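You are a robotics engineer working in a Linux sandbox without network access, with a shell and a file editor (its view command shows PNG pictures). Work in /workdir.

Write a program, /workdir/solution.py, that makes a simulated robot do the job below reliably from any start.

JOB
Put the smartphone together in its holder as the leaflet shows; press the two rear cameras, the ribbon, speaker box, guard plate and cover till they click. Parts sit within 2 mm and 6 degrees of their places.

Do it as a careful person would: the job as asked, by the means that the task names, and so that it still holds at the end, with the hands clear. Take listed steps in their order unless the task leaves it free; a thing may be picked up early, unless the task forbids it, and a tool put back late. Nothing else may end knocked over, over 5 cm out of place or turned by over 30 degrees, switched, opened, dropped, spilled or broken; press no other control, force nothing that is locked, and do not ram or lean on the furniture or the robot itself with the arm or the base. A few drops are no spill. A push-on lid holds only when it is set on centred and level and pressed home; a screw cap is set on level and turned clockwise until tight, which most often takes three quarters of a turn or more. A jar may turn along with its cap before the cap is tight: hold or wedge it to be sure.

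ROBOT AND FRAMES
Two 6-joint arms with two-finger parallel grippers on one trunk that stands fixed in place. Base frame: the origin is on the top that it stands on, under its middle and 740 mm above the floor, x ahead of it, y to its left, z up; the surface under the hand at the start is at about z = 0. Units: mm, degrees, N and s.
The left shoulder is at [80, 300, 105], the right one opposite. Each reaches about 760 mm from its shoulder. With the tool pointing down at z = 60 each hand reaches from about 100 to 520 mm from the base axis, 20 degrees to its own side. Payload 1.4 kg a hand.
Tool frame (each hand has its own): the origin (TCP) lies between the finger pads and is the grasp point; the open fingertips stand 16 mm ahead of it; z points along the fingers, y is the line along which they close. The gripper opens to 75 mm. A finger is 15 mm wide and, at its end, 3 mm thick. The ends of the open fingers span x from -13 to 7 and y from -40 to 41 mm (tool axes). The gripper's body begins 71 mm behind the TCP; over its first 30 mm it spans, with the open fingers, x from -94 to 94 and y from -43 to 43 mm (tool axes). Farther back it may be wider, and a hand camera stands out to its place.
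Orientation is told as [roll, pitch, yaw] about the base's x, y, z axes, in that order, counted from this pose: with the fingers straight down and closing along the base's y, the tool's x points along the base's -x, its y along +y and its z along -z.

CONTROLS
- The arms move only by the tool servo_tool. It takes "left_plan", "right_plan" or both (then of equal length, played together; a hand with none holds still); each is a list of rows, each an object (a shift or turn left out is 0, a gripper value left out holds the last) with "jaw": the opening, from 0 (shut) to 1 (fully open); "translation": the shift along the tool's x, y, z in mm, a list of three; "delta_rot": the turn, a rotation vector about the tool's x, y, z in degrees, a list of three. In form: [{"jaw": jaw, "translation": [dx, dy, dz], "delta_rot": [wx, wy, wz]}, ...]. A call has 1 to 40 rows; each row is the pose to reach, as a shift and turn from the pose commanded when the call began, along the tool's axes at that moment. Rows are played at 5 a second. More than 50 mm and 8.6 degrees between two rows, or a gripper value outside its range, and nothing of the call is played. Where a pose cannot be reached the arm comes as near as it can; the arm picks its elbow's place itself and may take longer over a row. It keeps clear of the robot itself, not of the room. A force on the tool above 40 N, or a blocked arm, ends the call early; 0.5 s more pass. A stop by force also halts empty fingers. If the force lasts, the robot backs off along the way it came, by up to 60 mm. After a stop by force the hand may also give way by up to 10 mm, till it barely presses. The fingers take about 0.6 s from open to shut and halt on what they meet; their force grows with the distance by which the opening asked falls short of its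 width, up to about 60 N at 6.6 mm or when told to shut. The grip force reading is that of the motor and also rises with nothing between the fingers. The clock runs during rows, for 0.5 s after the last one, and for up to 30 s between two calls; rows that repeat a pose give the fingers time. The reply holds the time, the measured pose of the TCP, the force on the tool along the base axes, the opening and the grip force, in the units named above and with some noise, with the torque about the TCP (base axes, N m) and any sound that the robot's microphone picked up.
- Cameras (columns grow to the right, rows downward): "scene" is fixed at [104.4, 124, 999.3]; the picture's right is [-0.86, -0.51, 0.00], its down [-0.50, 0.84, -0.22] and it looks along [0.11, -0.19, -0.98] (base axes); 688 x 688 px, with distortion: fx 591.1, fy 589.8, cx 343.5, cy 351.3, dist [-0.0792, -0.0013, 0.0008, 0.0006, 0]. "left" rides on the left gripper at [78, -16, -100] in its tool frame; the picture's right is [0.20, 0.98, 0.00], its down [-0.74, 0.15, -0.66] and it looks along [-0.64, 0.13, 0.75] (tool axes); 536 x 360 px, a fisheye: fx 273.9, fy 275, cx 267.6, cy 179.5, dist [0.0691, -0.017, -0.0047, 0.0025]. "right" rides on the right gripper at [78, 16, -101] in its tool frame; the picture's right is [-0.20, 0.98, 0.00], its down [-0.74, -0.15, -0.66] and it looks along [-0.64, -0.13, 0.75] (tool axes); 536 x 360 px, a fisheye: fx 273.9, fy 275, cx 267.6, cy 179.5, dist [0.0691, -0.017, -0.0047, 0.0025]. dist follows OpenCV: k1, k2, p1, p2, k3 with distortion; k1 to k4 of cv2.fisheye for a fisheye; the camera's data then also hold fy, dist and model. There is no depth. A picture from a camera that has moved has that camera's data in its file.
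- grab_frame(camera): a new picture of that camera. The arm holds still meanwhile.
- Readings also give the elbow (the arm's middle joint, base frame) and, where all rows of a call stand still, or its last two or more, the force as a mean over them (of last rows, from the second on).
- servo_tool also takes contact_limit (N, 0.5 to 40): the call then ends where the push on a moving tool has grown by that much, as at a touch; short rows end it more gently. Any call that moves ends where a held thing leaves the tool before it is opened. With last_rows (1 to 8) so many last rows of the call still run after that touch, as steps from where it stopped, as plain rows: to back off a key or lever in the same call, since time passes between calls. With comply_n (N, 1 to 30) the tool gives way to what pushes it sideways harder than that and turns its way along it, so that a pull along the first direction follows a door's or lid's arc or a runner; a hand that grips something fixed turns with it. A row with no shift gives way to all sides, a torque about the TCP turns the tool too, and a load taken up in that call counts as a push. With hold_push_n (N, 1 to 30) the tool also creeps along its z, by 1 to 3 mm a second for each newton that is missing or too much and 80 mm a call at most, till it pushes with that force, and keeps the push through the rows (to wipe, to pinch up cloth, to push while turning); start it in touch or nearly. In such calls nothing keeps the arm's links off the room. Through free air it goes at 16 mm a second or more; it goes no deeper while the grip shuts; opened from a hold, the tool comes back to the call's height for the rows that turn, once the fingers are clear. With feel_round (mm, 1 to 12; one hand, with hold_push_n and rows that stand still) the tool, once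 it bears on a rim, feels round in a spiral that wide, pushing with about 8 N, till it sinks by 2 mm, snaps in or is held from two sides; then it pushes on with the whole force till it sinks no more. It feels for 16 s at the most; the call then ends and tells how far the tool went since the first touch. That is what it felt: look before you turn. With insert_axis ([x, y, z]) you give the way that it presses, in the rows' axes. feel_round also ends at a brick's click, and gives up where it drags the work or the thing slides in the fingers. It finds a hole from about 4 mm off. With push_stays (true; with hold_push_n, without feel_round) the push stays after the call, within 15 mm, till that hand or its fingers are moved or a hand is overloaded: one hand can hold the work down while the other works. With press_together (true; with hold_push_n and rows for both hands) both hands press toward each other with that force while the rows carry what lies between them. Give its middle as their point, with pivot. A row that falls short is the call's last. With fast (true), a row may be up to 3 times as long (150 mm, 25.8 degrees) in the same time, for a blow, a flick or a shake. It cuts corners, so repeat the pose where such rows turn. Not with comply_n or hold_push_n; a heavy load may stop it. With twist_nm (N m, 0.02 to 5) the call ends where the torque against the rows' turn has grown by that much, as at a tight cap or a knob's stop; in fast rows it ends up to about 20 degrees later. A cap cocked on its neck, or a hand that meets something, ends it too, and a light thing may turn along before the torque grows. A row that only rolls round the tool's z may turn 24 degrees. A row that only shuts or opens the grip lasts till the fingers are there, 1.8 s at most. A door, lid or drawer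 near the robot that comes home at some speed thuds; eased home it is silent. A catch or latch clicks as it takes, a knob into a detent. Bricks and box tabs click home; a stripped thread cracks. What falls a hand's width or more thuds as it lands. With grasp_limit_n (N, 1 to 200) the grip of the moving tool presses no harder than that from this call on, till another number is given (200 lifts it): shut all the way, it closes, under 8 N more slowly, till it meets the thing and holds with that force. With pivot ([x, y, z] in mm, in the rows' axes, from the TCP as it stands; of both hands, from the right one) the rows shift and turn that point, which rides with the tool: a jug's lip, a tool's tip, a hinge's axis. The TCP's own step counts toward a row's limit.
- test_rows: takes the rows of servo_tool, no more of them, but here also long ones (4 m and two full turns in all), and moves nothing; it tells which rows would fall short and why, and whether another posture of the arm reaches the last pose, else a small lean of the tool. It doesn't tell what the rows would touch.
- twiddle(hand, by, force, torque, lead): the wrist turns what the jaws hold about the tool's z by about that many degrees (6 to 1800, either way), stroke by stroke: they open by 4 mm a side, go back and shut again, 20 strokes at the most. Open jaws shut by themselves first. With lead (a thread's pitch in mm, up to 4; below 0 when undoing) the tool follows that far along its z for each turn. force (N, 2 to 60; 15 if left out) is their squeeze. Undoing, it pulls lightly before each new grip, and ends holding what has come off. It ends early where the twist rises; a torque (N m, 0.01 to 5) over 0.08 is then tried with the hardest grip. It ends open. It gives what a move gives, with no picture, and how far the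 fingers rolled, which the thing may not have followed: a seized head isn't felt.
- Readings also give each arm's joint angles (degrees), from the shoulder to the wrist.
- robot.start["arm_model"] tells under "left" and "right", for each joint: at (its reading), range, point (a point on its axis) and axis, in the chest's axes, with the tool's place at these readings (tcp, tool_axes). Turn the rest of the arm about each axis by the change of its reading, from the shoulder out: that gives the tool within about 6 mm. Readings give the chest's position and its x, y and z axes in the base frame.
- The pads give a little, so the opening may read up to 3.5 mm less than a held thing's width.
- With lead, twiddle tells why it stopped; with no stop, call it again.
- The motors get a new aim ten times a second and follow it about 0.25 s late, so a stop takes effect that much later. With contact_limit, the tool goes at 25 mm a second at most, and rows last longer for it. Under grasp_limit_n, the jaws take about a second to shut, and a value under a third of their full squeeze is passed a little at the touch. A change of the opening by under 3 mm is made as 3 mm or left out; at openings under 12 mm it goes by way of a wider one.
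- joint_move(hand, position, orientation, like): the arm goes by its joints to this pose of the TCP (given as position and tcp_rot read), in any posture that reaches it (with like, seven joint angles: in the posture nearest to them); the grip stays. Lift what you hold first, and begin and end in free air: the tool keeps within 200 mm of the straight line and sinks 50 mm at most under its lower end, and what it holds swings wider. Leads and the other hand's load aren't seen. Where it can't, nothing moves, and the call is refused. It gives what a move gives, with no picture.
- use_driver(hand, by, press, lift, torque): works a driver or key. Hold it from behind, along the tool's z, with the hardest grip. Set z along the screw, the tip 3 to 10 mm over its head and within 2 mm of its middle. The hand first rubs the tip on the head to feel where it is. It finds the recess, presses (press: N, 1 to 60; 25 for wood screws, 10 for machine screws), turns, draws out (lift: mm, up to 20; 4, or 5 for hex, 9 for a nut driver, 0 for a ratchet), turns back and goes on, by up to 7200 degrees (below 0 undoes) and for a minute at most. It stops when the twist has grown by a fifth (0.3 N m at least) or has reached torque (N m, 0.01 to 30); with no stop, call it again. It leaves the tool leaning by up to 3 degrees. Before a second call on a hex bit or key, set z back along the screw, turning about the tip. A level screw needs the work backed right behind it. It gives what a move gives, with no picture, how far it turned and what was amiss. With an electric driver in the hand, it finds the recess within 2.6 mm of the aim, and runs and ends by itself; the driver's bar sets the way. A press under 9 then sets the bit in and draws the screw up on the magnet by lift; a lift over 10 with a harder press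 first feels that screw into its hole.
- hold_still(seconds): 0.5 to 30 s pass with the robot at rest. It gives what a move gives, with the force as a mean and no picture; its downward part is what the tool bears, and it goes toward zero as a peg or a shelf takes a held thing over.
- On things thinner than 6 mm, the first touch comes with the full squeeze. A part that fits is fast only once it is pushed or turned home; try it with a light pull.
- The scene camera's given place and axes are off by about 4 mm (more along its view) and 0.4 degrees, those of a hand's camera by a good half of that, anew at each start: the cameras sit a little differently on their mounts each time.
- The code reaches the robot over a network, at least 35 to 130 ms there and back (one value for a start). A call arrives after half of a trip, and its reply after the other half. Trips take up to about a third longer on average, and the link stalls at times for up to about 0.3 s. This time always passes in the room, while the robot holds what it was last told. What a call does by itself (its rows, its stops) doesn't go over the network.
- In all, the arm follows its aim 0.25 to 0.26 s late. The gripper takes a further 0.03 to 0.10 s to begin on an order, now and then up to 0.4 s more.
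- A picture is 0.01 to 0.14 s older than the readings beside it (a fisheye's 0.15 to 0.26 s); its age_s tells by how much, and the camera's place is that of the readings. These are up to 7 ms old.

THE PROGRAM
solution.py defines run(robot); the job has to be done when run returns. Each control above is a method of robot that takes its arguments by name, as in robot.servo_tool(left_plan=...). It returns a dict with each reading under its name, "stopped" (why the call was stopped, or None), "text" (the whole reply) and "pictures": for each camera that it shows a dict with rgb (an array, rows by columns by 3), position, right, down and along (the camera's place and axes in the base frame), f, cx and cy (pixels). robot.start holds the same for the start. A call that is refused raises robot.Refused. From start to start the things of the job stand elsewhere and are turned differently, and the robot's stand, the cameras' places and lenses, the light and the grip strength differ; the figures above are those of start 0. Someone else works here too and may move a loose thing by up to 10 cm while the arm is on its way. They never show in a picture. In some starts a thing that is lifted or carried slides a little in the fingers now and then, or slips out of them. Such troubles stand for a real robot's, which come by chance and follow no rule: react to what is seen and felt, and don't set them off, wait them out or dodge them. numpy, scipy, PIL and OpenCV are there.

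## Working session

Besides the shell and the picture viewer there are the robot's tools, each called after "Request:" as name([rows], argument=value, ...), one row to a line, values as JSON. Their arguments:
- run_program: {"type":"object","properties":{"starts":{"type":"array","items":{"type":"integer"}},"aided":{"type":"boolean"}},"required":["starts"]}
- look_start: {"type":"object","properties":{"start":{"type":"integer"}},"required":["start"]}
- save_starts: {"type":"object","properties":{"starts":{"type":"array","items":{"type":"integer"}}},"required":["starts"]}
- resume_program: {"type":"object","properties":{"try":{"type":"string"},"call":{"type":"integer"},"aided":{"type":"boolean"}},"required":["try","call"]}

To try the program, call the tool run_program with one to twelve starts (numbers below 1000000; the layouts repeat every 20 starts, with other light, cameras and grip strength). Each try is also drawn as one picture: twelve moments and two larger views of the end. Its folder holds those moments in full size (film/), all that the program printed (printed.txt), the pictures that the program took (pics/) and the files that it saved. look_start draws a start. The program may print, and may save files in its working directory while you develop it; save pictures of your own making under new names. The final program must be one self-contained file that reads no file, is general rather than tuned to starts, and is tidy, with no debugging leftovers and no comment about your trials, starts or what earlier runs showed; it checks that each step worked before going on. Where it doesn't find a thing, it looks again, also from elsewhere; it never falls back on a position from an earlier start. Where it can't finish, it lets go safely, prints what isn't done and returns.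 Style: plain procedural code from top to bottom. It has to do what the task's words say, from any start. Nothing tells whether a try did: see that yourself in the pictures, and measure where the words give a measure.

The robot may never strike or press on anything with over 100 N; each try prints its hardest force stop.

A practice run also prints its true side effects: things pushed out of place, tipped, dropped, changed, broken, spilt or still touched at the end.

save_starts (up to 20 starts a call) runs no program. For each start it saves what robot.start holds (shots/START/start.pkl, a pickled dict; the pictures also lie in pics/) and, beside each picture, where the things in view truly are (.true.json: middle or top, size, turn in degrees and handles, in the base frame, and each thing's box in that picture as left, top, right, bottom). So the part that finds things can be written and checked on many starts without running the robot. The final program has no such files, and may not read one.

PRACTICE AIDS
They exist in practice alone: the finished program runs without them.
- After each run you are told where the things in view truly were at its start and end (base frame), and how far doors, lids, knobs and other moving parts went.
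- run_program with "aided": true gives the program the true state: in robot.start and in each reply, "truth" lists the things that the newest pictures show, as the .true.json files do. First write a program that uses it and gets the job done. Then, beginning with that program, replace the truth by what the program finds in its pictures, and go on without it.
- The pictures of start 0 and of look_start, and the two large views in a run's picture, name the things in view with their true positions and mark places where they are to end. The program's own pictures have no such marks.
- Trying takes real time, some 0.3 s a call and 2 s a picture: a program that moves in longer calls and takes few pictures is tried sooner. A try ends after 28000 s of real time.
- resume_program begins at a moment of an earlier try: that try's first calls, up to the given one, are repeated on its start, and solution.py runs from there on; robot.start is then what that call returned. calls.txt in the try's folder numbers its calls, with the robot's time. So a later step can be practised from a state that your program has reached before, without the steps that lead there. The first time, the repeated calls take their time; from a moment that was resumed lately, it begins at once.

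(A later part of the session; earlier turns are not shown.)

```bash
cd /workdir && ls && wc -l src/* && cat mk.sh && cat dev/tr.sh && cat dev/t6.py
```

```text
__pycache__
dev
mk.sh
pics
runs
shots
solution.py
src
start0
  135 src/10_geometry.py
  110 src/20_models.py
  238 src/30_vision.py
  169 src/40_arms.py
  125 src/50_moves.py
  159 src/60_seeing.py
  130 src/65_finding.py
   71 src/70_placing.py
  136 src/80_planning.py
  190 src/90_job.py
 1463 total
#!/bin/sh
cd /workdir
if [ -n "$1" ]; then (cat src/[0-9]*.py dev/harness.py dev/spies.py; for f in "$@"; do [ $f = - ] || cat dev/$f.py; done) > solution.py; else cat src/[0-9]*.py | grep -v 'TRACE(' > solution.py; fi
python -m py_compile solution.py
#!/bin/sh
# short trace: only anomalies
python - "$@" <<'PY'
import sys,re,glob
for r in sys.argv[1:]:
  for d in sorted(glob.glob('/workdir/runs/%s*'%r)):
    print('##',d.split('/')[-1]); blocks=re.split(r'(?m)^(?=\[\d+\] ==)',open(d+'/trace.txt').read())
    for b in blocks:
        L=b.strip().split('\n'); bad=any(k in b for k in ('!!','LOST','NUDGE','FAILED','fingers')) or b.count(' plan ')>1 or b.count('press')>1 or 'False' in b
        if bad: print('\n'.join(l[:135] for l in [l for l in L if 'False' not in l][:30]))
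PY
# every part is let fall once on its way
DROPPED = set(); _travel = travel; _install6 = install
def travel(arm, goal, gap=None):
    name = held_by(arm)
    if name and name not in DROPPED and name != 'rear cover':
        DROPPED.add(name); rng = LAST.setdefault('rng', np.random.default_rng(int(abs(arm['pose'][0, 3]) * 100)))
        aims = glide(arm, route(arm, goal) + [within_reach(arm, goal)]); k = int(rng.integers(3, max(4, len(aims) - 1)))
        play(arm, aims[:k - 2]); play(arm, aims[k - 2:k + 2], min(75, arm['grip']['width'] + 3)); say('  DROPPED at', arm['pose'][:3, 3], k, len(aims))
        raise Gone(name)
    return _travel(arm, goal, gap)
def install(arms, name):
    if not _install6(arms, name):
        say('   truth', LAST['truth'].get(name)); arms[0]['things'].pop(name, None)
        for arm in arms: back_off(arm); arm['sees'][name] = flat(900, 900)
        if name == 'guard plate': return False
    return name != 'finger reader'
```

```bash
cd /workdir && cat src/10_geometry.py src/20_models.py
```

```text
from itertools import product

import cv2
import numpy as np
from scipy.ndimage import gaussian_filter1d
from scipy.optimize import linprog
from scipy.spatial import ConvexHull
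from scipy.spatial.transform import Rotation


    """The thing named is not where it was thought to be."""


class Mishap(Exception):
    """A step did not work."""


# ---------------------------------------------------------------- poses


def pose(shift=(0, 0, 0), turn=(0, 0, 0)):
    """4 x 4 pose from a shift (mm) and a rotation vector (degrees)."""
    T = np.eye(4)
    T[:3, :3] = cv2.Rodrigues(np.radians(np.array(turn, float)))[0]
    T[:3, 3] = shift
    return T


def flat(x, y, z=0.0, yaw=0.0):
    return pose((x, y, z), (0, 0, yaw))


def inv(T):
    return np.linalg.inv(T)


def apply(T, points):
    return np.asarray(points, float) @ T[:3, :3].T + T[:3, 3]


def turn_of(T):
    return np.degrees(cv2.Rodrigues(T[:3, :3].copy())[0].ravel())


def gap_to(A, B):
    """Shift and turn, along the outer axes, that take pose B to pose A."""
    return np.r_[A[:3, 3] - B[:3, 3], turn_of(A @ inv(B))]


def yaw_of(T):
    return np.degrees(np.arctan2(T[1, 0], T[0, 0]))


def tilt_of(T):
    return np.degrees(np.arccos(np.clip(T[2, 2], -1, 1)))


def wrap(angle, period=360):
    return (angle + period / 2) % period - period / 2


# ---------------------------------------------------------------- solid models


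def solid(corners, colour, side=None, rims=()):
    """A convex solid: its planes, bounding ball, colours and the outlines worth tracking.

    A colour with a fourth number, 1, is that of a metal, which may look much brighter or darker."""
    corners, top = np.array(corners, float), np.r_[colour, 0.0][:4]
    middle = (corners.min(0) + corners.max(0)) / 2
    return {'planes': np.unique(ConvexHull(corners).equations.round(6), axis=0), 'middle': middle,
            'radius': np.linalg.norm(corners - middle, axis=1).max(), 'rims': rims, 'top': top,
            'side': top * (0.6, 0.6, 0.6, 1) if side is None else np.r_[side, 0.0][:4]}


def prism(outline, z0, z1, colour, side=None):
    foot, top = (np.c_[outline, np.full(len(outline), z)] for z in (z0, z1))
    return [solid(np.r_[foot, top], colour, side, (top, foot) if z1 - z0 > 0.7 else (top,))]


def box(x0, x1, y0, y1, z0, z1, colour, side=None):
    return prism([(x0, y0), (x1, y0), (x1, y1), (x0, y1)], z0, z1, colour, side)


def block(width, depth, z0, z1, colour, side=None, x=0, y=0):
    return box(x - width / 2, x + width / 2, y - depth / 2, y + depth / 2, z0, z1, colour, side)


def disc(x, y, radius, z0, z1, colour, side=None):
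    a = np.arange(20) * np.pi / 10
    return prism(np.c_[x + radius * np.cos(a), y + radius * np.sin(a)], z0, z1, colour, side)


def rounded(width, depth, radius):
    a = np.radians([90 * k + b for k in range(4) for b in (0, 22.5, 45, 67.5, 90)])
    signs = np.repeat([(1, 1), (-1, 1), (-1, -1), (1, -1)], 5, axis=0)
    return signs * (width / 2 - radius, depth / 2 - radius) + radius * np.c_[np.cos(a), np.sin(a)]


def clipped(width, depth, cut, corner):
    """A rectangle with one corner (0 to 3, counter-clockwise from -x, -y) cut off."""
    points = np.roll([(-1, -1), (1, -1), (1, 1), (-1, 1)], -corner, axis=0) * (width / 2, depth / 2)
    ends = [points[0] + cut * np.sign(points[k] - points[0]) for k in (3, 1)]
    return np.r_[ends, points[1:]]


def ring(outer, inner, z0, z1, colour, side=None):
    n = len(outer)
    return [s for k in range(n) for s in prism([outer[k], outer[(k + 1) % n], inner[(k + 1) % n], inner[k]], z0, z1, colour, side)]


def pocket(x, y, width, depth, wall, z0, z1, colour, side=None):
    signs = np.array([(-1, -1), (1, -1), (1, 1), (-1, 1)])
    inner = signs * (width / 2, depth / 2) + (x, y)
    return ring(inner + signs * wall, inner, z0, z1, colour, side)


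def model(solids, spacing):
    """Solids together with points, about `spacing` apart, along their outlines."""
    points, tangents, edge = [], [], []
    for k, s in enumerate(solids):
        for level, rim in enumerate(s['rims']):
            for j, (a, b) in enumerate(zip(rim, np.roll(rim, -1, axis=0))):
                length = np.linalg.norm(b - a)
                if length < 1.7 and len(rim) < 10:
                    continue
                n = max(1, int((length - 1) / spacing))
                for t in (np.arange(n) + 1) / (n + 1):
                    points.append(a + (b - a) * t)
                    tangents.append((b - a) / length)
                    edge.append((k, level, j, t))
    return {'solids': solids, 'points': np.array(points), 'tangents': np.array(tangents), 'edge': np.array(edge)}


# ---------------------------------------------------------------- the things of the job
# All in mm. The holder and the rests have their origin on the table, parts under their middle; x runs from the
# phone's top to its bottom end.

WOOD, RED, BLUE, GREY, BLACK = (175, 135, 85), (175, 75, 50), (55, 78, 108), (155, 152, 150), (38, 37, 36)
STEEL, GOLD, COPPER, SLATE, TEAL = (165, 163, 160, 1), (170, 135, 62), (175, 122, 86), (92, 94, 96), (42, 108, 116)
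GREEN, NAVY, LENS, PALE, CREAM = (42, 98, 62), (45, 95, 125), (28, 40, 76), (165, 167, 163), (185, 172, 148)
TAPE, WHITE, RUBBER, BRONZE = (75, 73, 70), (190, 187, 178), (48, 46, 44), (150, 135, 115)
DIM, DARK, SHADE = (85, 83, 82), (54, 53, 52), (27, 26, 26)
FLOOR = 11
# The pockets of the frame: x, y, width and depth.
POCKETS = {'large camera': (-62.3, 23.2, 14, 14), 'small camera': (-47.5, 23.2, 11, 11), 'coin motor': (58, 24.2, 11, 11),
           'selfie camera': (-64.8, 8.6, 9, 9), 'ear speaker': (-64.8, -6.7, 9, 15)}

SHAPES = {
    'holder': model(
        block(220, 150, 0, 1.2, RED) + block(183.9, 89.8, 1, 7.9, BLUE, BLUE)
        + [s for x in (-1, 1) for y in (-1, 1) for s in disc(85 * x, 38 * y, 3, 8, 9.4, STEEL)]
        + [s for x in (-1, 1) for y in (-1, 1) for s in block(24, 7, 7, 10.4, BLUE, BLUE, x=50 * x, y=36.9 * y)]
        + [s for x in (-1, 1) for s in block(7, 44, 7, 10.4, BLUE, BLUE, x=76 * x)], 5),
    'frame': model(
        prism(rounded(143, 65, 9), 9, FLOOR, GREY)
        + ring(rounded(144.3, 66, 8.1), rounded(140, 61.8, 6.1), 9, 14.7, DARK, SHADE)
        + [s for y in (-1, 1) for s in block(55, 10, FLOOR, FLOOR + 0.1, TAPE, x=9.5, y=14 * y)]
        + box(-27.1, -25.5, -32, 32, FLOOR, 13.4, DARK, SHADE) + box(44.3, 45.8, -32, 32, FLOOR, 13.5, DARK, SHADE)
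        + box(-26, 45, 28.6, 32, FLOOR, 13.6, GREY) + box(-26, 45, -32, -28.5, FLOOR, 13.4, GREY)
        + box(45, 71, 16.5, 18, FLOOR, 13.4, DARK, SHADE)
        + prism([(-71, -15), (-71, -27), (-66, -32), (-59.4, -32), (-59.4, -15)], FLOOR, 12.8, DARK, SHADE)
        + [s for y in (-19.8, -26.9) for s in disc(-65.1, y, 1.7, 12, 14.0, GOLD)]
        + [s for place in POCKETS.values() for s in pocket(*place, 0.65, FLOOR, 12.1, DARK, SHADE)]
        + [s for x, y, *size in POCKETS.values() for s in block(*size, FLOOR, FLOOR + 0.05, DIM, x=x, y=y)], 2.5),
    'coin motor': model(disc(0, 0, 5, 0, 2.6, BRONZE, BRONZE) + disc(0, 0, 3.6, 2.2, 2.7, (190, 60, 52)), 1),
    'selfie camera': model(block(8, 8, 0, 2.4, BLACK) + block(8, 8, 2.4, 2.7, GOLD + (1,)), 1),
    'ear speaker': model(block(8, 14, 0, 2.5, BLACK) + block(5.7, 11, 2.2, 2.7, (115, 115, 118, 1)), 1),
    'socket board': model(
        prism(clipped(23.7, 47, 3.2, 1), 0, 0.6, GREEN)
        + box(-11.6, -4, 4.3, 12.5, 0, 2.3, BLACK) + box(4.4, 11.3, 3.2, 11.3, 0, 2.5, STEEL)
        + block(4.2, 9.7, 0, 1.9, BLACK, x=-7.1, y=-12.6) + block(1.1, 9.4, 1.5, 2, GOLD, x=-7.1, y=-12.6), 2),
    'motherboard': model(
        block(31.7, 45.9, 0, 0.5, NAVY, y=-7.8) + box(2.8, 15.9, 15, 31, 0, 0.5, NAVY)
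        + box(-15.2, 15, -10.7, 4, 0, 2.4, STEEL) + box(4.8, 13.5, 17.2, 28, 0, 2.1, STEEL)
        + box(-13.8, 2, -27.8, -12.7, 0, 2.1, COPPER)
        + block(4.6, 10.4, 0, 2.2, BLACK, x=9.4, y=-20.2) + block(1.2, 9.4, 1.8, 2.3, GOLD, x=9.4, y=-20.2), 2),
    'small camera': model(
        block(10, 10, 0, 5, DARK, SHADE) + disc(0, 0, 3.6, 4, 6.4, DARK, SHADE) + disc(0, 0, 2.3, 6.1, 6.6, LENS), 1),
    'large camera': model(
        block(13, 13, 0, 0.6, BLACK) + block(12.3, 12.3, 0.6, 5.8, (175, 173, 170, 1), (130, 130, 128, 1))
        + disc(0, 0, 5.3, 5, 7, BLACK) + disc(0, 0, 4, 6.7, 7.2, LENS), 1),
    'pouch battery': model(
        block(68.4, 55.4, 0, 3.75, (160, 165, 168, 1)) + box(-34.3, -26.5, -27.9, 27.9, 0, 3.8, (200, 170, 35))
        + box(-33.5, -28.5, 12.1, 21.1, 3.6, 4.2, BLACK), 3),
    'link ribbon': model(
        block(80, 10.1, 1, 1.4, (215, 150, 90, 1))
        + [s for x in (-1, 1) for s in block(5.7, 11.1, -1.1, 1.4, STEEL, BLACK, x=42.5 * x)], 2),
    'guard plate': model(
        prism(clipped(31.7, 45.4, 4.2, 0), 0, 1.1, SLATE)
        + box(-11.1, 11.9, -18.1, -5.1, 1, 1.4, COPPER) + pocket(4, 8, 14.3, 14.3, 0.7, 0, 2.3, BLACK), 2),
    'speaker box': model(
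        prism(clipped(23.7, 42.9, 4.5, 2), 0, 1.75, (48, 47, 45)) + box(-6.4, 7.5, 2, 17, 1.6, 2.2, STEEL)
        + [s for x in (-1, 1) for s in disc(7 * x, -17, 1.5, 1.6, 2.2, GOLD)], 2),
    'finger reader': model(disc(0, 0, 6.15, 0, 2.2, TAPE, (140, 138, 135, 1)) + disc(0, 0, 5.55, 1.9, 2.4, WHITE), 1),
    'rear cover': model(
        prism(rounded(146.8, 68.9, 9.3), 0, 6.8, TEAL, (28, 62, 62))
        + prism(rounded(32.1, 17.4, 3.4) + (-55.5, 23.3), 6, 8.4, BLACK)
        + disc(-62.3, 23.3, 5.6, 8.2, 8.8, STEEL) + disc(-62.3, 23.3, 4.4, 8.3, 8.9, LENS)
        + disc(-47.5, 23.3, 4.2, 8.2, 8.8, STEEL) + disc(-47.5, 23.3, 3.1, 8.3, 8.9, LENS), 3),
}
# Each part's rest, its place there, and the size and offset of the pedestal under it.
ON_REST = {
    'coin motor': ('large rest', (52, 70, 11.8), (5.1, 5.1, 0)),
    'socket board': ('large rest', (-41.9, -15.2, 11.8), (14.3, 29.4, 0.2)),
    'pouch battery': ('large rest', (-32, 70, 11.8), (47.5, 36.9, 0)),
    'link ribbon': ('large rest', (0, -85, 10.5), (65.1, 6.4, 0)),
    'speaker box': ('large rest', (38, -14.9, 11.8), (14.2, 27.6, 0)),
    'selfie camera': ('small rest', (0, -15, 11.8), (4.1, 4.1, 0)),
    'ear speaker': ('small rest', (-55, -15, 11.8), (4.1, 8.4, 0)),
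    'motherboard': ('small rest', (-42.2, 71, 11.8), (19.3, 31.5, -5.7)),
    'small camera': ('small rest', (35, -80, 11.8), (6, 6, 0)),
    'large camera': ('small rest', (-40, -80, 11.8), (8.2, 8.2, 0)),
    'guard plate': ('small rest', (38, 68, 11.8), (19.5, 30.9, 1.1)),
    'finger reader': ('small rest', (55, -15, 11.8), (7.1, 7.1, 0)),
}


def rest(name, colour):
    pedestals = [block(width, depth, 4, 11, colour, x=x, y=y + offset)[0]
                 for where, (x, y, _), (width, depth, offset) in ON_REST.values() if where == name]
    return model(block(169.1, 229.1, 0, 4, colour) + pedestals, 3)


RESTS = {'small rest': rest('small rest', PALE), 'large rest': rest('large rest', CREAM)}
SHAPES.update(RESTS)

# A finger's cross-sections: z, then x of its far and near side, how far its far side stands back, and its thickness.
FINGER_CUTS = ((15.0, -3.8, 6.5, 0, 2.7), (10.1, -9.5, 6.5, 0, 3.7), (-12.0, -29.4, 6.5, 0.9, 7.5),
               (-50, -60.7, 6.6, 2.8, 23.2), (-72, -60.7, 6.6, 2.8, 34))
TIP = FINGER_CUTS[0][0]


def finger(side):
    cuts = [np.array([(far, side * back, z), (near, 0, z), (near, side * thick, z), (far, side * (back + 1.5), z)])
            for z, far, near, back, thick in FINGER_CUTS]
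    return model([solid(np.r_[a, b], RUBBER, RUBBER, (np.r_[a[:2], b[1::-1]], np.r_[a[2:], b[:1:-1]]) if a[0, 2] > -40 else ())
                  for a, b in zip(cuts, cuts[1:])], 1.5)


FINGERS = {side: finger(side) for side in (-1, 1)}
PALM = model(box(-30, 18, -62, 62, -130, -64, RUBBER, RUBBER), 50)
```

```bash
cd /workdir && cat src/30_vision.py src/40_arms.py
```

```text
# ---------------------------------------------------------------- cameras


def project(lens, X):
    """Pixels of points given in the camera's axes."""
    d = lens['dist']
    r = np.hypot(X[..., 0], X[..., 1]) + 1e-9
    if lens['model'] == 'fisheye':
        a = np.arctan2(r, X[..., 2])
        s = a * (1 + a * a * (d[0] + a * a * (d[1] + a * a * (d[2] + a * a * d[3])))) / r
        x, y = X[..., 0] * s, X[..., 1] * s
    else:
        z = np.maximum(X[..., 2], r * 0.7)
        x, y = X[..., 0] / z, X[..., 1] / z
        q = x * x + y * y
        s = 1 + q * (d[0] + q * (d[1] + q * d[4]))
        x, y = x * s + 2 * d[2] * x * y + d[3] * (q + 2 * x * x), y * s + d[2] * (q + 2 * y * y) + 2 * d[3] * x * y
    return np.stack([lens['f'] * x + lens['cx'], lens['fy'] * y + lens['cy']], -1)


def rays_of(lens, pixels):
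    """Unit rays through the pixels of a hand camera."""
    d = lens['dist']
    x, y = (pixels[..., 0] - lens['cx']) / lens['f'], (pixels[..., 1] - lens['cy']) / lens['fy']
    r = np.hypot(x, y) + 1e-9
    a = r
    for _ in range(5):
        a = r / (1 + a * a * (d[0] + a * a * (d[1] + a * a * (d[2] + a * a * d[3]))))
    return np.stack([x / r * np.sin(a), y / r * np.sin(a), np.cos(a)], -1)


def camera_pose(picture):
    T = np.eye(4)
    T[:3, :3] = Rotation.from_matrix(np.array([picture['right'], picture['down'], picture['along']]).T).as_matrix()
    T[:3, 3] = picture['position']
    return T


def in_picture(view, pixels):
    return ((pixels > 4) & (pixels < np.array(view['image'].shape[1::-1]) - 5)).all(-1)


def sample(image, pixels):
    pixels = pixels.astype(np.float32)
    return cv2.remap(image, pixels[..., 0], pixels[..., 1], cv2.INTER_CUBIC, borderMode=cv2.BORDER_REPLICATE)


def cast(rays, bodies):
    """Colour, distance and body number met by each ray. Bodies are (model, pose in the camera's axes)."""
    shape = rays.shape[:-1]
    rays = rays.reshape(-1, 3)
    colour = np.tile(np.r_[WOOD, 0.0], (len(rays), 1))
    depth, owner = np.full(len(rays), np.inf), np.full(len(rays), -1)
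    for number, (body, T) in enumerate(bodies):
        eye, local = inv(T)[:3, 3], rays @ T[:3, :3]
        for s in body['solids']:
            away = s['middle'] - eye
            clear = away @ away - s['radius'] ** 2
            near = np.flatnonzero(local @ away > np.sqrt(clear)) if clear > 0 else np.arange(len(rays))
            if not len(near):
                continue
            normals = s['planes'][:, :3]
            slope = normals @ local[near].T + 1e-12
            t = -(normals @ eye + s['planes'][:, 3])[:, None] / slope
            entries = np.where(slope < 0, t, -np.inf)
            enter, leave = entries.max(0), np.where(slope > 0, t, np.inf).min(0)
            hit = (enter < leave) & (enter > 0) & (enter < depth[near])
            on_top = normals[entries[:, hit].argmax(0), 2] > 0.9
            depth[near[hit]], owner[near[hit]] = enter[hit], number
            colour[near[hit]] = np.where(on_top[:, None], s['top'], s['side'])
    return colour.reshape(shape + (4,)), depth.reshape(shape), owner.reshape(shape)


# ---------------------------------------------------------------- fitting models to edges

GAMMA = 2.0  # blur acts on the light itself, so bright areas grow at the cost of dark ones


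def edge_scores(view, bodies, movers, reach, blur=0.8):
    """How well the picture matches the models across each visible edge point of the bodies `movers`, for
    shifts of up to `reach` pixels."""
    lens = view['lens']
    X = np.concatenate([apply(bodies[k][1], bodies[k][0]['points']) for k in movers])
    along = np.concatenate([bodies[k][0]['tangents'] @ bodies[k][1][:3, :3].T for k in movers])
    source = np.concatenate([[(k, j) for j in range(len(bodies[k][0]['points']))] for k in movers])
    at = project(lens, X)
    keep = np.flatnonzero(in_picture(view, at))
    distance = np.linalg.norm(X[keep], axis=1)
    keep = keep[cast(X[keep] / distance[:, None], bodies)[1] > distance - 0.05]
    if len(keep) < 3:
        return None
    X, at, source = X[keep], at[keep], source[keep]
    along = project(lens, X + 0.1 * along[keep]) - at
    along /= np.linalg.norm(along, axis=1, keepdims=True) + 1e-9
    across = along[:, ::-1] * (1, -1)
    step = blur / 2
    half = np.arange(-8.5, 9) * step
    colours = cast(rays_of(lens, at[:, None] + half[:, None] * across[:, None]), bodies)[0]
    colours = np.array([colours[..., :3] * (1 + shine * colours[..., 3:]) for shine in (-0.4, 0.25)])
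    own = np.linalg.norm(colours[:, :, 9] - colours[:, :, 8], axis=2)
    expected = np.diff(gaussian_filter1d(colours ** GAMMA, 2.2, axis=2, mode='nearest') ** (1 / GAMMA), axis=2)
    window = np.exp(-0.5 * (np.arange(-8, 9) / 4.0) ** 2)[:, None]
    n = int(np.ceil(reach / step))
    line = at[:, None] + (np.arange(-8.5 - n, 9 + n) * step)[:, None] * across[:, None]
    seen = sum(sample(view['image'], line + k * blur * along[:, None]) for k in (-1, 0, 1)) / 3
    seen = np.diff(gaussian_filter1d(seen, 2 * np.sqrt(max(0.1, 1 - (0.8 / blur) ** 2)), axis=1, mode='nearest'), axis=1)
    seen = np.lib.stride_tricks.sliding_window_view(seen, 17, axis=1)
    strength = np.sqrt((window * expected ** 2).sum((2, 3))) + 1e-6
    match = (np.einsum('nsck,vnkc->vns', seen, window * expected) / strength[..., None]).max(0)
    energy = np.einsum('nsck,k->ns', seen ** 2, window[:, 0])
    good = ((own > 20) & (strength > 6)).any(0)
    if good.sum() < 3:
        return None
    return {'X': X[good], 'at': at[good], 'across': across[good], 'source': source[good], 'step': step,
            'match': match[good], 'score': (match / np.sqrt(energy + 30))[good]}


def pixel_shifts(view, edges, T):
    """Pixels by which each edge point moves across its edge per mm and degree of pose T, in T's own axes."""
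    columns = []
    for unit in np.eye(6) * 0.01:
        moved = apply(T @ pose(unit[:3], unit[3:]) @ inv(T), edges['X'])
        columns.append(((project(view['lens'], moved) - edges['at']) * edges['across']).sum(1) / 0.01)
    return np.array(columns).T


def nearest_peaks(edges, guess, radius):
    """Shift, in pixels, and score of the best match within `radius` of each guess."""
    match, step = edges['match'], edges['step']
    shifts = (np.arange(match.shape[1]) - match.shape[1] // 2) * step
    peak = np.zeros(match.shape, bool)
    peak[:, 1:-1] = (match[:, 1:-1] >= match[:, :-2]) & (match[:, 1:-1] > match[:, 2:])
    merit = np.where(peak & (edges['score'] > 0.45), edges['score'], 0) * np.maximum(0, 1 - ((shifts - guess[:, None]) / radius) ** 2)
    k, rows = np.clip(merit.argmax(1), 1, len(shifts) - 2), np.arange(len(match))
    a, b, c = (match[rows, k + j] for j in (-1, 0, 1))
    fine = np.clip(0.5 * (a - c) / np.minimum(a - 2 * b + c, -1e-6), -1, 1)
    return shifts[k] + fine * step, np.where(merit[rows, k] > 0, edges['score'][rows, k], 0)


def best_guess(edges, spread, reach):
    """The change of pose, of many tried, under which the most edge points find a match."""
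    J, merits = edges['shifts'], np.maximum(edges['score'], 0) ** 2
    scale = np.minimum(spread, reach / 2 / (np.sqrt((J ** 2).mean(0)) + 1e-6))
    best, last, rng = np.zeros((1, 6)), merits.shape[1] - 1, np.random.default_rng(0)
    for shrink in (1, 0.5, 0.25, 0.12):
        tries = np.r_[best, best[rng.integers(len(best), size=1500)] + rng.normal(size=(1500, 6)) * scale * shrink]
        k = np.clip(np.rint(tries @ J.T / edges['step']).astype(int) + last // 2, 0, last)
        merit = merits[np.arange(len(J)), k].mean(1) - 0.004 * ((tries / spread) ** 2).sum(1)
        best = tries[np.argsort(-merit)[:12]]
    return best[0]


def fit(views, bodies, movers, pivot, spread, reach):
    """The motion of the bodies `movers`, as one, that lays their edges on those of the pictures.

    `spread` is the doubt about their pose (3 x mm, 3 x degrees) in the axes of `pivot`, and `reach` how many pixels
    away edges are sought. Also returns the share of the edge points that were confirmed."""
    spread, total, motion = np.maximum(spread, 1e-3), np.zeros(6), np.eye(4)
    for r in [r for r in (reach, reach / 3) if r > 3.5] + [3.0, 1.6]:
        found = []
        for view in views:
            to_camera = inv(view['camera'])
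            posed = [(body, to_camera @ motion @ T if k in movers else to_camera @ T) for k, (body, T) in enumerate(bodies)]
            edges = edge_scores(view, posed + view['blockers'], movers, r + 1, max(0.8, r / 10))
            if edges is not None:
                found.append({**edges, 'shifts': pixel_shifts(view, edges, to_camera @ motion @ pivot)})
        if not found:
            return motion, 0.0
        edges = {key: np.concatenate([e[key] for e in found]) for key in ('match', 'score', 'shifts')}
        J, edges['step'] = edges['shifts'], found[0]['step']
        change = best_guess(edges, spread, r) if r == reach and r > 3.5 else np.zeros(6)
        for radius in np.geomspace(min(r, 4.0), max(1.0, min(r, 4.0) / 2.5), 5):
            shift, score = nearest_peaks(edges, J @ change, radius * 1.3)
            miss = shift - J @ change
            weight = score ** 3 / (1 + (miss / (radius / 3)) ** 2) / 0.4 ** 2
            normal = J.T @ (weight[:, None] * J) + np.diag(spread ** -2.0)
            change = np.linalg.solve(normal, J.T @ (weight * shift) - total / spread ** 2)
        motion, total = motion @ pivot @ pose(change[:3], change[3:]) @ inv(pivot), total + change
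    return motion, np.mean((score > 0.6) & (abs(miss) < 0.7))


# ---------------------------------------------------------------- searching a picture


def hues(image):
    """Red and blue as against green, and brightness, on a scale on which the light only adds a constant."""
    logs = np.log(np.maximum(image, 0) + 20).astype(np.float32)
    return np.dstack([logs[..., 0] - logs[..., 1], logs[..., 2] - logs[..., 1], logs[..., 1] / 2])


def tints(image, valid, width):
    """The hues of an image as differences from the surroundings."""
    planes = hues(image) * valid[..., None]
    weight = cv2.GaussianBlur(valid.astype(np.float32), (0, 0), width) + 1e-4
    return ((planes - cv2.GaussianBlur(planes, (0, 0), width) / weight[..., None]) * valid[..., None]).astype(np.float32)


def ground_grid(half, step):
    x, y = np.meshgrid(*(np.arange(-int(h / step), int(h / step) + 1) * step for h in half))
    return np.dstack([x, y, np.zeros_like(x)])


def search(view, bodies, area, half, count, ground=WOOD):
    """Where the bodies, posed about their common origin, are seen within `half` (x, y) of the pose `area` and on
    its plane, in any heading. Returns the poses of the `count` best matches, the best first."""
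    size = abs(np.concatenate([apply(T, body['points']) for body, T in bodies])).max(0)
    step = max(0.6, np.sqrt(size[0] * size[1]) / 20)
    grid = ground_grid(size[:2] + 5 * step, step / 3)
    rays = grid - (0, 0, 3000)
    colours, _, owner = cast(rays / np.linalg.norm(rays, axis=2, keepdims=True), [(b, pose((0, 0, -3000)) @ T) for b, T in bodies])
    colours = cv2.GaussianBlur(np.where(owner[..., None] < 0, ground, colours[..., :3]), (0, 0), 2.5)
    reach = int(np.hypot(*size[:2]) / step) + 6
    points = ground_grid(np.array(half) + reach * step, step)
    X = apply(inv(view['camera']) @ area, points + (0, 0, size[2] * 0.7))
    at = project(view['lens'], X)
    valid = in_picture(view, at) & (X[..., 2] > 0.4 * np.linalg.norm(X, axis=2))
    if view['blockers']:
        clear = cast(X / np.linalg.norm(X, axis=2, keepdims=True), view['blockers'])[2] < 0
        valid &= cv2.erode(clear.astype(np.uint8), np.ones((3, 3))) > 0
    image = tints(cv2.GaussianBlur(sample(cv2.GaussianBlur(view['image'], (0, 0), 0.8), at), (0, 0), 0.6), valid, 5)
    energy = (image ** 2).sum(2)
    best, heading = -1.0, 0
    for yaw in range(-180, 180, 6):
        spots = apply(flat(0, 0, 0, -yaw), ground_grid([(reach + 0.5) * step] * 2, step))[..., :2] * 3 / step
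        inside = (abs(spots) < np.array(grid.shape[1::-1]) // 2).all(2)
        pattern = tints(sample(colours, spots + np.array(grid.shape[1::-1]) // 2), inside, 5)
        own = (pattern ** 2).sum()
        local = np.maximum(cv2.matchTemplate(energy, inside.astype(np.float32), cv2.TM_CCORR), 0)
        score = cv2.matchTemplate(image, pattern, cv2.TM_CCORR) / np.sqrt(own * (local + 0.1 * own))
        best, heading = np.maximum(best, score), np.where(score > best, yaw, heading)
    found = []
    for _ in range(count):
        row, column = np.unravel_index(best.argmax(), best.shape)
        found.append(area @ flat(*points[row + reach, column + reach], heading[row, column]))
        cv2.circle(best, (int(column), int(row)), int(max(min(size[:2]), 8) / step), -1, -1)
    return found


# ---------------------------------------------------------------- arms

DOWN = np.diag([-1.0, 1.0, -1.0, 1.0])
FULL_GAP = 75.0
STIFFNESS = np.array([1.4, 1.4, 1.4, 0.17, 0.17, 0.17])  # N m per degree


def tool_pose(reply, side):
    T = pose(reply[side + '_position'])
    T[:3, :3] = Rotation.from_euler('xyz', reply[side + '_tcp_rot'], degrees=True).as_matrix()
    return T @ DOWN


def make_arm(robot, side, things):
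    spec, chest = robot.start['arm_model'][side], np.array(robot.start['chest position'])
    joints = [k for k, axis in enumerate(spec['axis']) if any(axis)]
    axes, tool = np.array(spec['axis'])[joints], pose(chest + spec['tcp'])
    tool[:3, :3] = Rotation.from_matrix(np.array(spec['tool_axes']).T).as_matrix()
    arm = {'robot': robot, 'side': side, 'things': things, 'sees': {}, 'clicks': 0, 'parked': False, 'tool': tool,
           'chance': np.random.default_rng(0),
           'axes': axes / np.linalg.norm(axes, axis=1, keepdims=True), 'points': np.array(spec['point'])[joints] + chest,
           'zero': np.array(spec['at'])[joints], 'limits': np.array(spec['range'])[joints]}
    arm['joints'] = arm['zero']
    note(arm, robot.start)
    arm['aim'], arm['trail'] = arm['joints'], {-1: np.zeros(6), 1: np.zeros(6)}
    arm['mount'] = inv(arm['pose']) @ camera_pose(robot.start['pictures'][side])
    return arm


def forward(arm, q):
    """The tool's pose at the joint angles q, and the fingertips' shift and turn per degree of each joint."""
    T, axes, points = np.eye(4), [], []
    for axis, point, angle in zip(arm['axes'], arm['points'], q - arm['zero']):
        axes.append(T[:3, :3] @ axis)
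        points.append(apply(T, point))
        step = pose(turn=axis * angle)
        step[:3, 3] = point - step[:3, :3] @ point
        T = T @ step
    T = T @ arm['tool']
    return T, np.c_[np.radians(np.cross(axes, apply(T, (0, 0, TIP)) - points)), axes].T


def inverse(arm, goal, q=None):
    """Joint angles that put the tool at `goal`, or None."""
    if q is None:
        away = goal[:2, 3] - arm['points'][0, :2]
        heading, sense = np.degrees(np.arctan2(away[1], away[0])), arm['axes'][0, 2]
        q = np.array([heading * sense, 35, 90, 55, 90, wrap(heading - yaw_of(goal @ DOWN)) * sense])
    tip = pose((0, 0, TIP))
    for _ in range(25):
        T, J = forward(arm, q)
        miss = gap_to(goal @ tip, T @ tip)
        if abs(miss).max() < 0.002:
            return np.r_[q[:5], wrap(q[5])]
        step = np.linalg.solve(J.T @ J + 1e-4 * np.eye(6), J.T @ miss)
        q = q + step * min(1, 20 / abs(step).max())
    return None


def friction(arm, q):
    """Degrees by which each joint trails its aim; at the shoulder this grows with the reach."""
    return np.array([0.37, -0.195 * forward(arm, q)[1][2, 1], 0.88, 0.58, 0.68, 0.6])


def from_foot(arm, T):
    """Level distance of a pose from the axis on which the arm stands."""
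    return np.linalg.norm(T[:2, 3] - arm['points'][0, :2])


def leeway(arm, q):
    """Degrees, or steps of 3 mm, that the joints keep from their limits and the hand from the arm's own foot."""
    if q is None:
        return -np.inf
    return min((q - arm['limits'][:, 0]).min(), (arm['limits'][:, 1] - q).min(), 2 * (146 - q[2]),
               (from_foot(arm, forward(arm, q)[0] @ arm['mount']) - 82) / 3)


def clicked(reply):
    return 'snap' in reply['text'] or 'click' in reply['text']


def note(arm, reply):
    side = arm['side']
    arm['pose'], arm['gap'], arm['squeeze'] = tool_pose(reply, side), reply[side + '_finger_gap'], reply[side + '_finger_force']
    arm['clicks'] += clicked(reply)
    q = inverse(arm, arm['pose'], arm['joints'])
    arm['joints'] = np.delete(reply[side + '_joint angles'], 2) if q is None else q


def order(arm, control, **arguments):
    """Use one of the robot's controls and take note of its readings."""
    try:
        reply = getattr(arm['robot'], control)(**arguments)
    except arm['robot'].Refused as refusal:
        raise Mishap(refusal)
    note(arm, reply)
    return reply


def gripping(arm, width):
    return width - 2.4 < arm['gap'] < width + 1 and arm['squeeze'] > 3


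def play(arm, aims, gap=None, **options):
    """Send the arm through a list of joint aims, a row each.

    Raises Gone if the held part slips out, and Mishap if the move is cut short in any other way."""
    path = [arm['aim']]
    for q in np.clip(aims, *(arm['limits'] + (0.3, -0.3)).T):
        way = gap_to(forward(arm, q)[0], forward(arm, path[-1])[0])
        count = 1 + int(max(np.linalg.norm(way[:3]) / 46, np.linalg.norm(way[3:]) / 8.2))
        path += list(np.linspace(path[-1], q, count + 1)[1:])
    for first in range(1, len(path), 40):
        start, rows = forward(arm, arm['aim'])[0], []
        for q in path[first:first + 40]:
            step = inv(start) @ forward(arm, q)[0]
            rows.append({'translation': step[:3, 3].tolist(), 'delta_rot': turn_of(step).tolist()})
            if gap is not None:
                rows[-1]['jaw'] = float(np.clip(gap / FULL_GAP, 0, 1))
        reply = order(arm, 'servo_tool', **{arm['side'] + '_plan': rows}, **options)
        trouble = reply['stopped'] or 'out of reach' in reply['text'] and 'out of reach'
        arm['aim'], arm['parked'] = arm['joints'] if trouble else q, False
        if held_by(arm) and gap is None and not gripping(arm, arm['grip']['width']):
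            raise Gone(held_by(arm))
        if trouble:
            raise Mishap(trouble)


def reset_aim(arm, q):
    """Tell the arm its pose outright, so that the rows that follow start from a known aim."""
    T = forward(arm, q)[0]
    angles = Rotation.from_matrix((T @ DOWN)[:3, :3]).as_euler('xyz', degrees=True)
    order(arm, 'joint_move', hand=arm['side'], position=T[:3, 3].tolist(), orientation=angles.tolist(), like=np.insert(q, 2, 0).tolist())
    arm['aim'] = q


def steps(arm, start, end, stride):
    """Joint angles from `start` to `end`, with the tool's height changing evenly and no step too long."""
    heights = [forward(arm, q)[0][2, 3] for q in (start, end)]
    count = 1
    while True:
        path, poses = [], [forward(arm, start)[0]]
        for t in np.arange(1, count + 1) / count:
            q = start + (end - start) * t
            T = forward(arm, q)[0]
            T[2, 3] = np.interp(t, (0, 1), heights)
            level = inverse(arm, T, q)
            path.append(level if leeway(arm, level) > 1 else q)
            poses.append(forward(arm, path[-1])[0])
        gaps = np.array([gap_to(a, b) for a, b in zip(poses, poses[1:])])
        excess = max(np.linalg.norm(gaps[:, :3], axis=1).max() / stride, np.linalg.norm(gaps[:, 3:], axis=1).max() / 7.5)
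        if excess <= 1:
            return path
        count = max(count + 1, int(np.ceil(count * excess)))


def glide(arm, stops, stride=36.0):
    """Aims that take the arm from where it stands through the stops, each joint led by as much as it trails."""
    aims, lead = [], np.zeros(6)
    here = stuck = arm['joints']
    for stop in stops:
        for q in steps(arm, here, stop, stride):
            moving = abs(q - stuck) > 0.1
            before, lead = lead, np.where(moving, np.sign(q - stuck) * friction(arm, q), lead)
            aims += [here + lead] * int(abs(lead - before)[1:4].max() > 0.5) + [q + lead]
            here, stuck = q, np.where(moving, q, stuck)
    return aims
```

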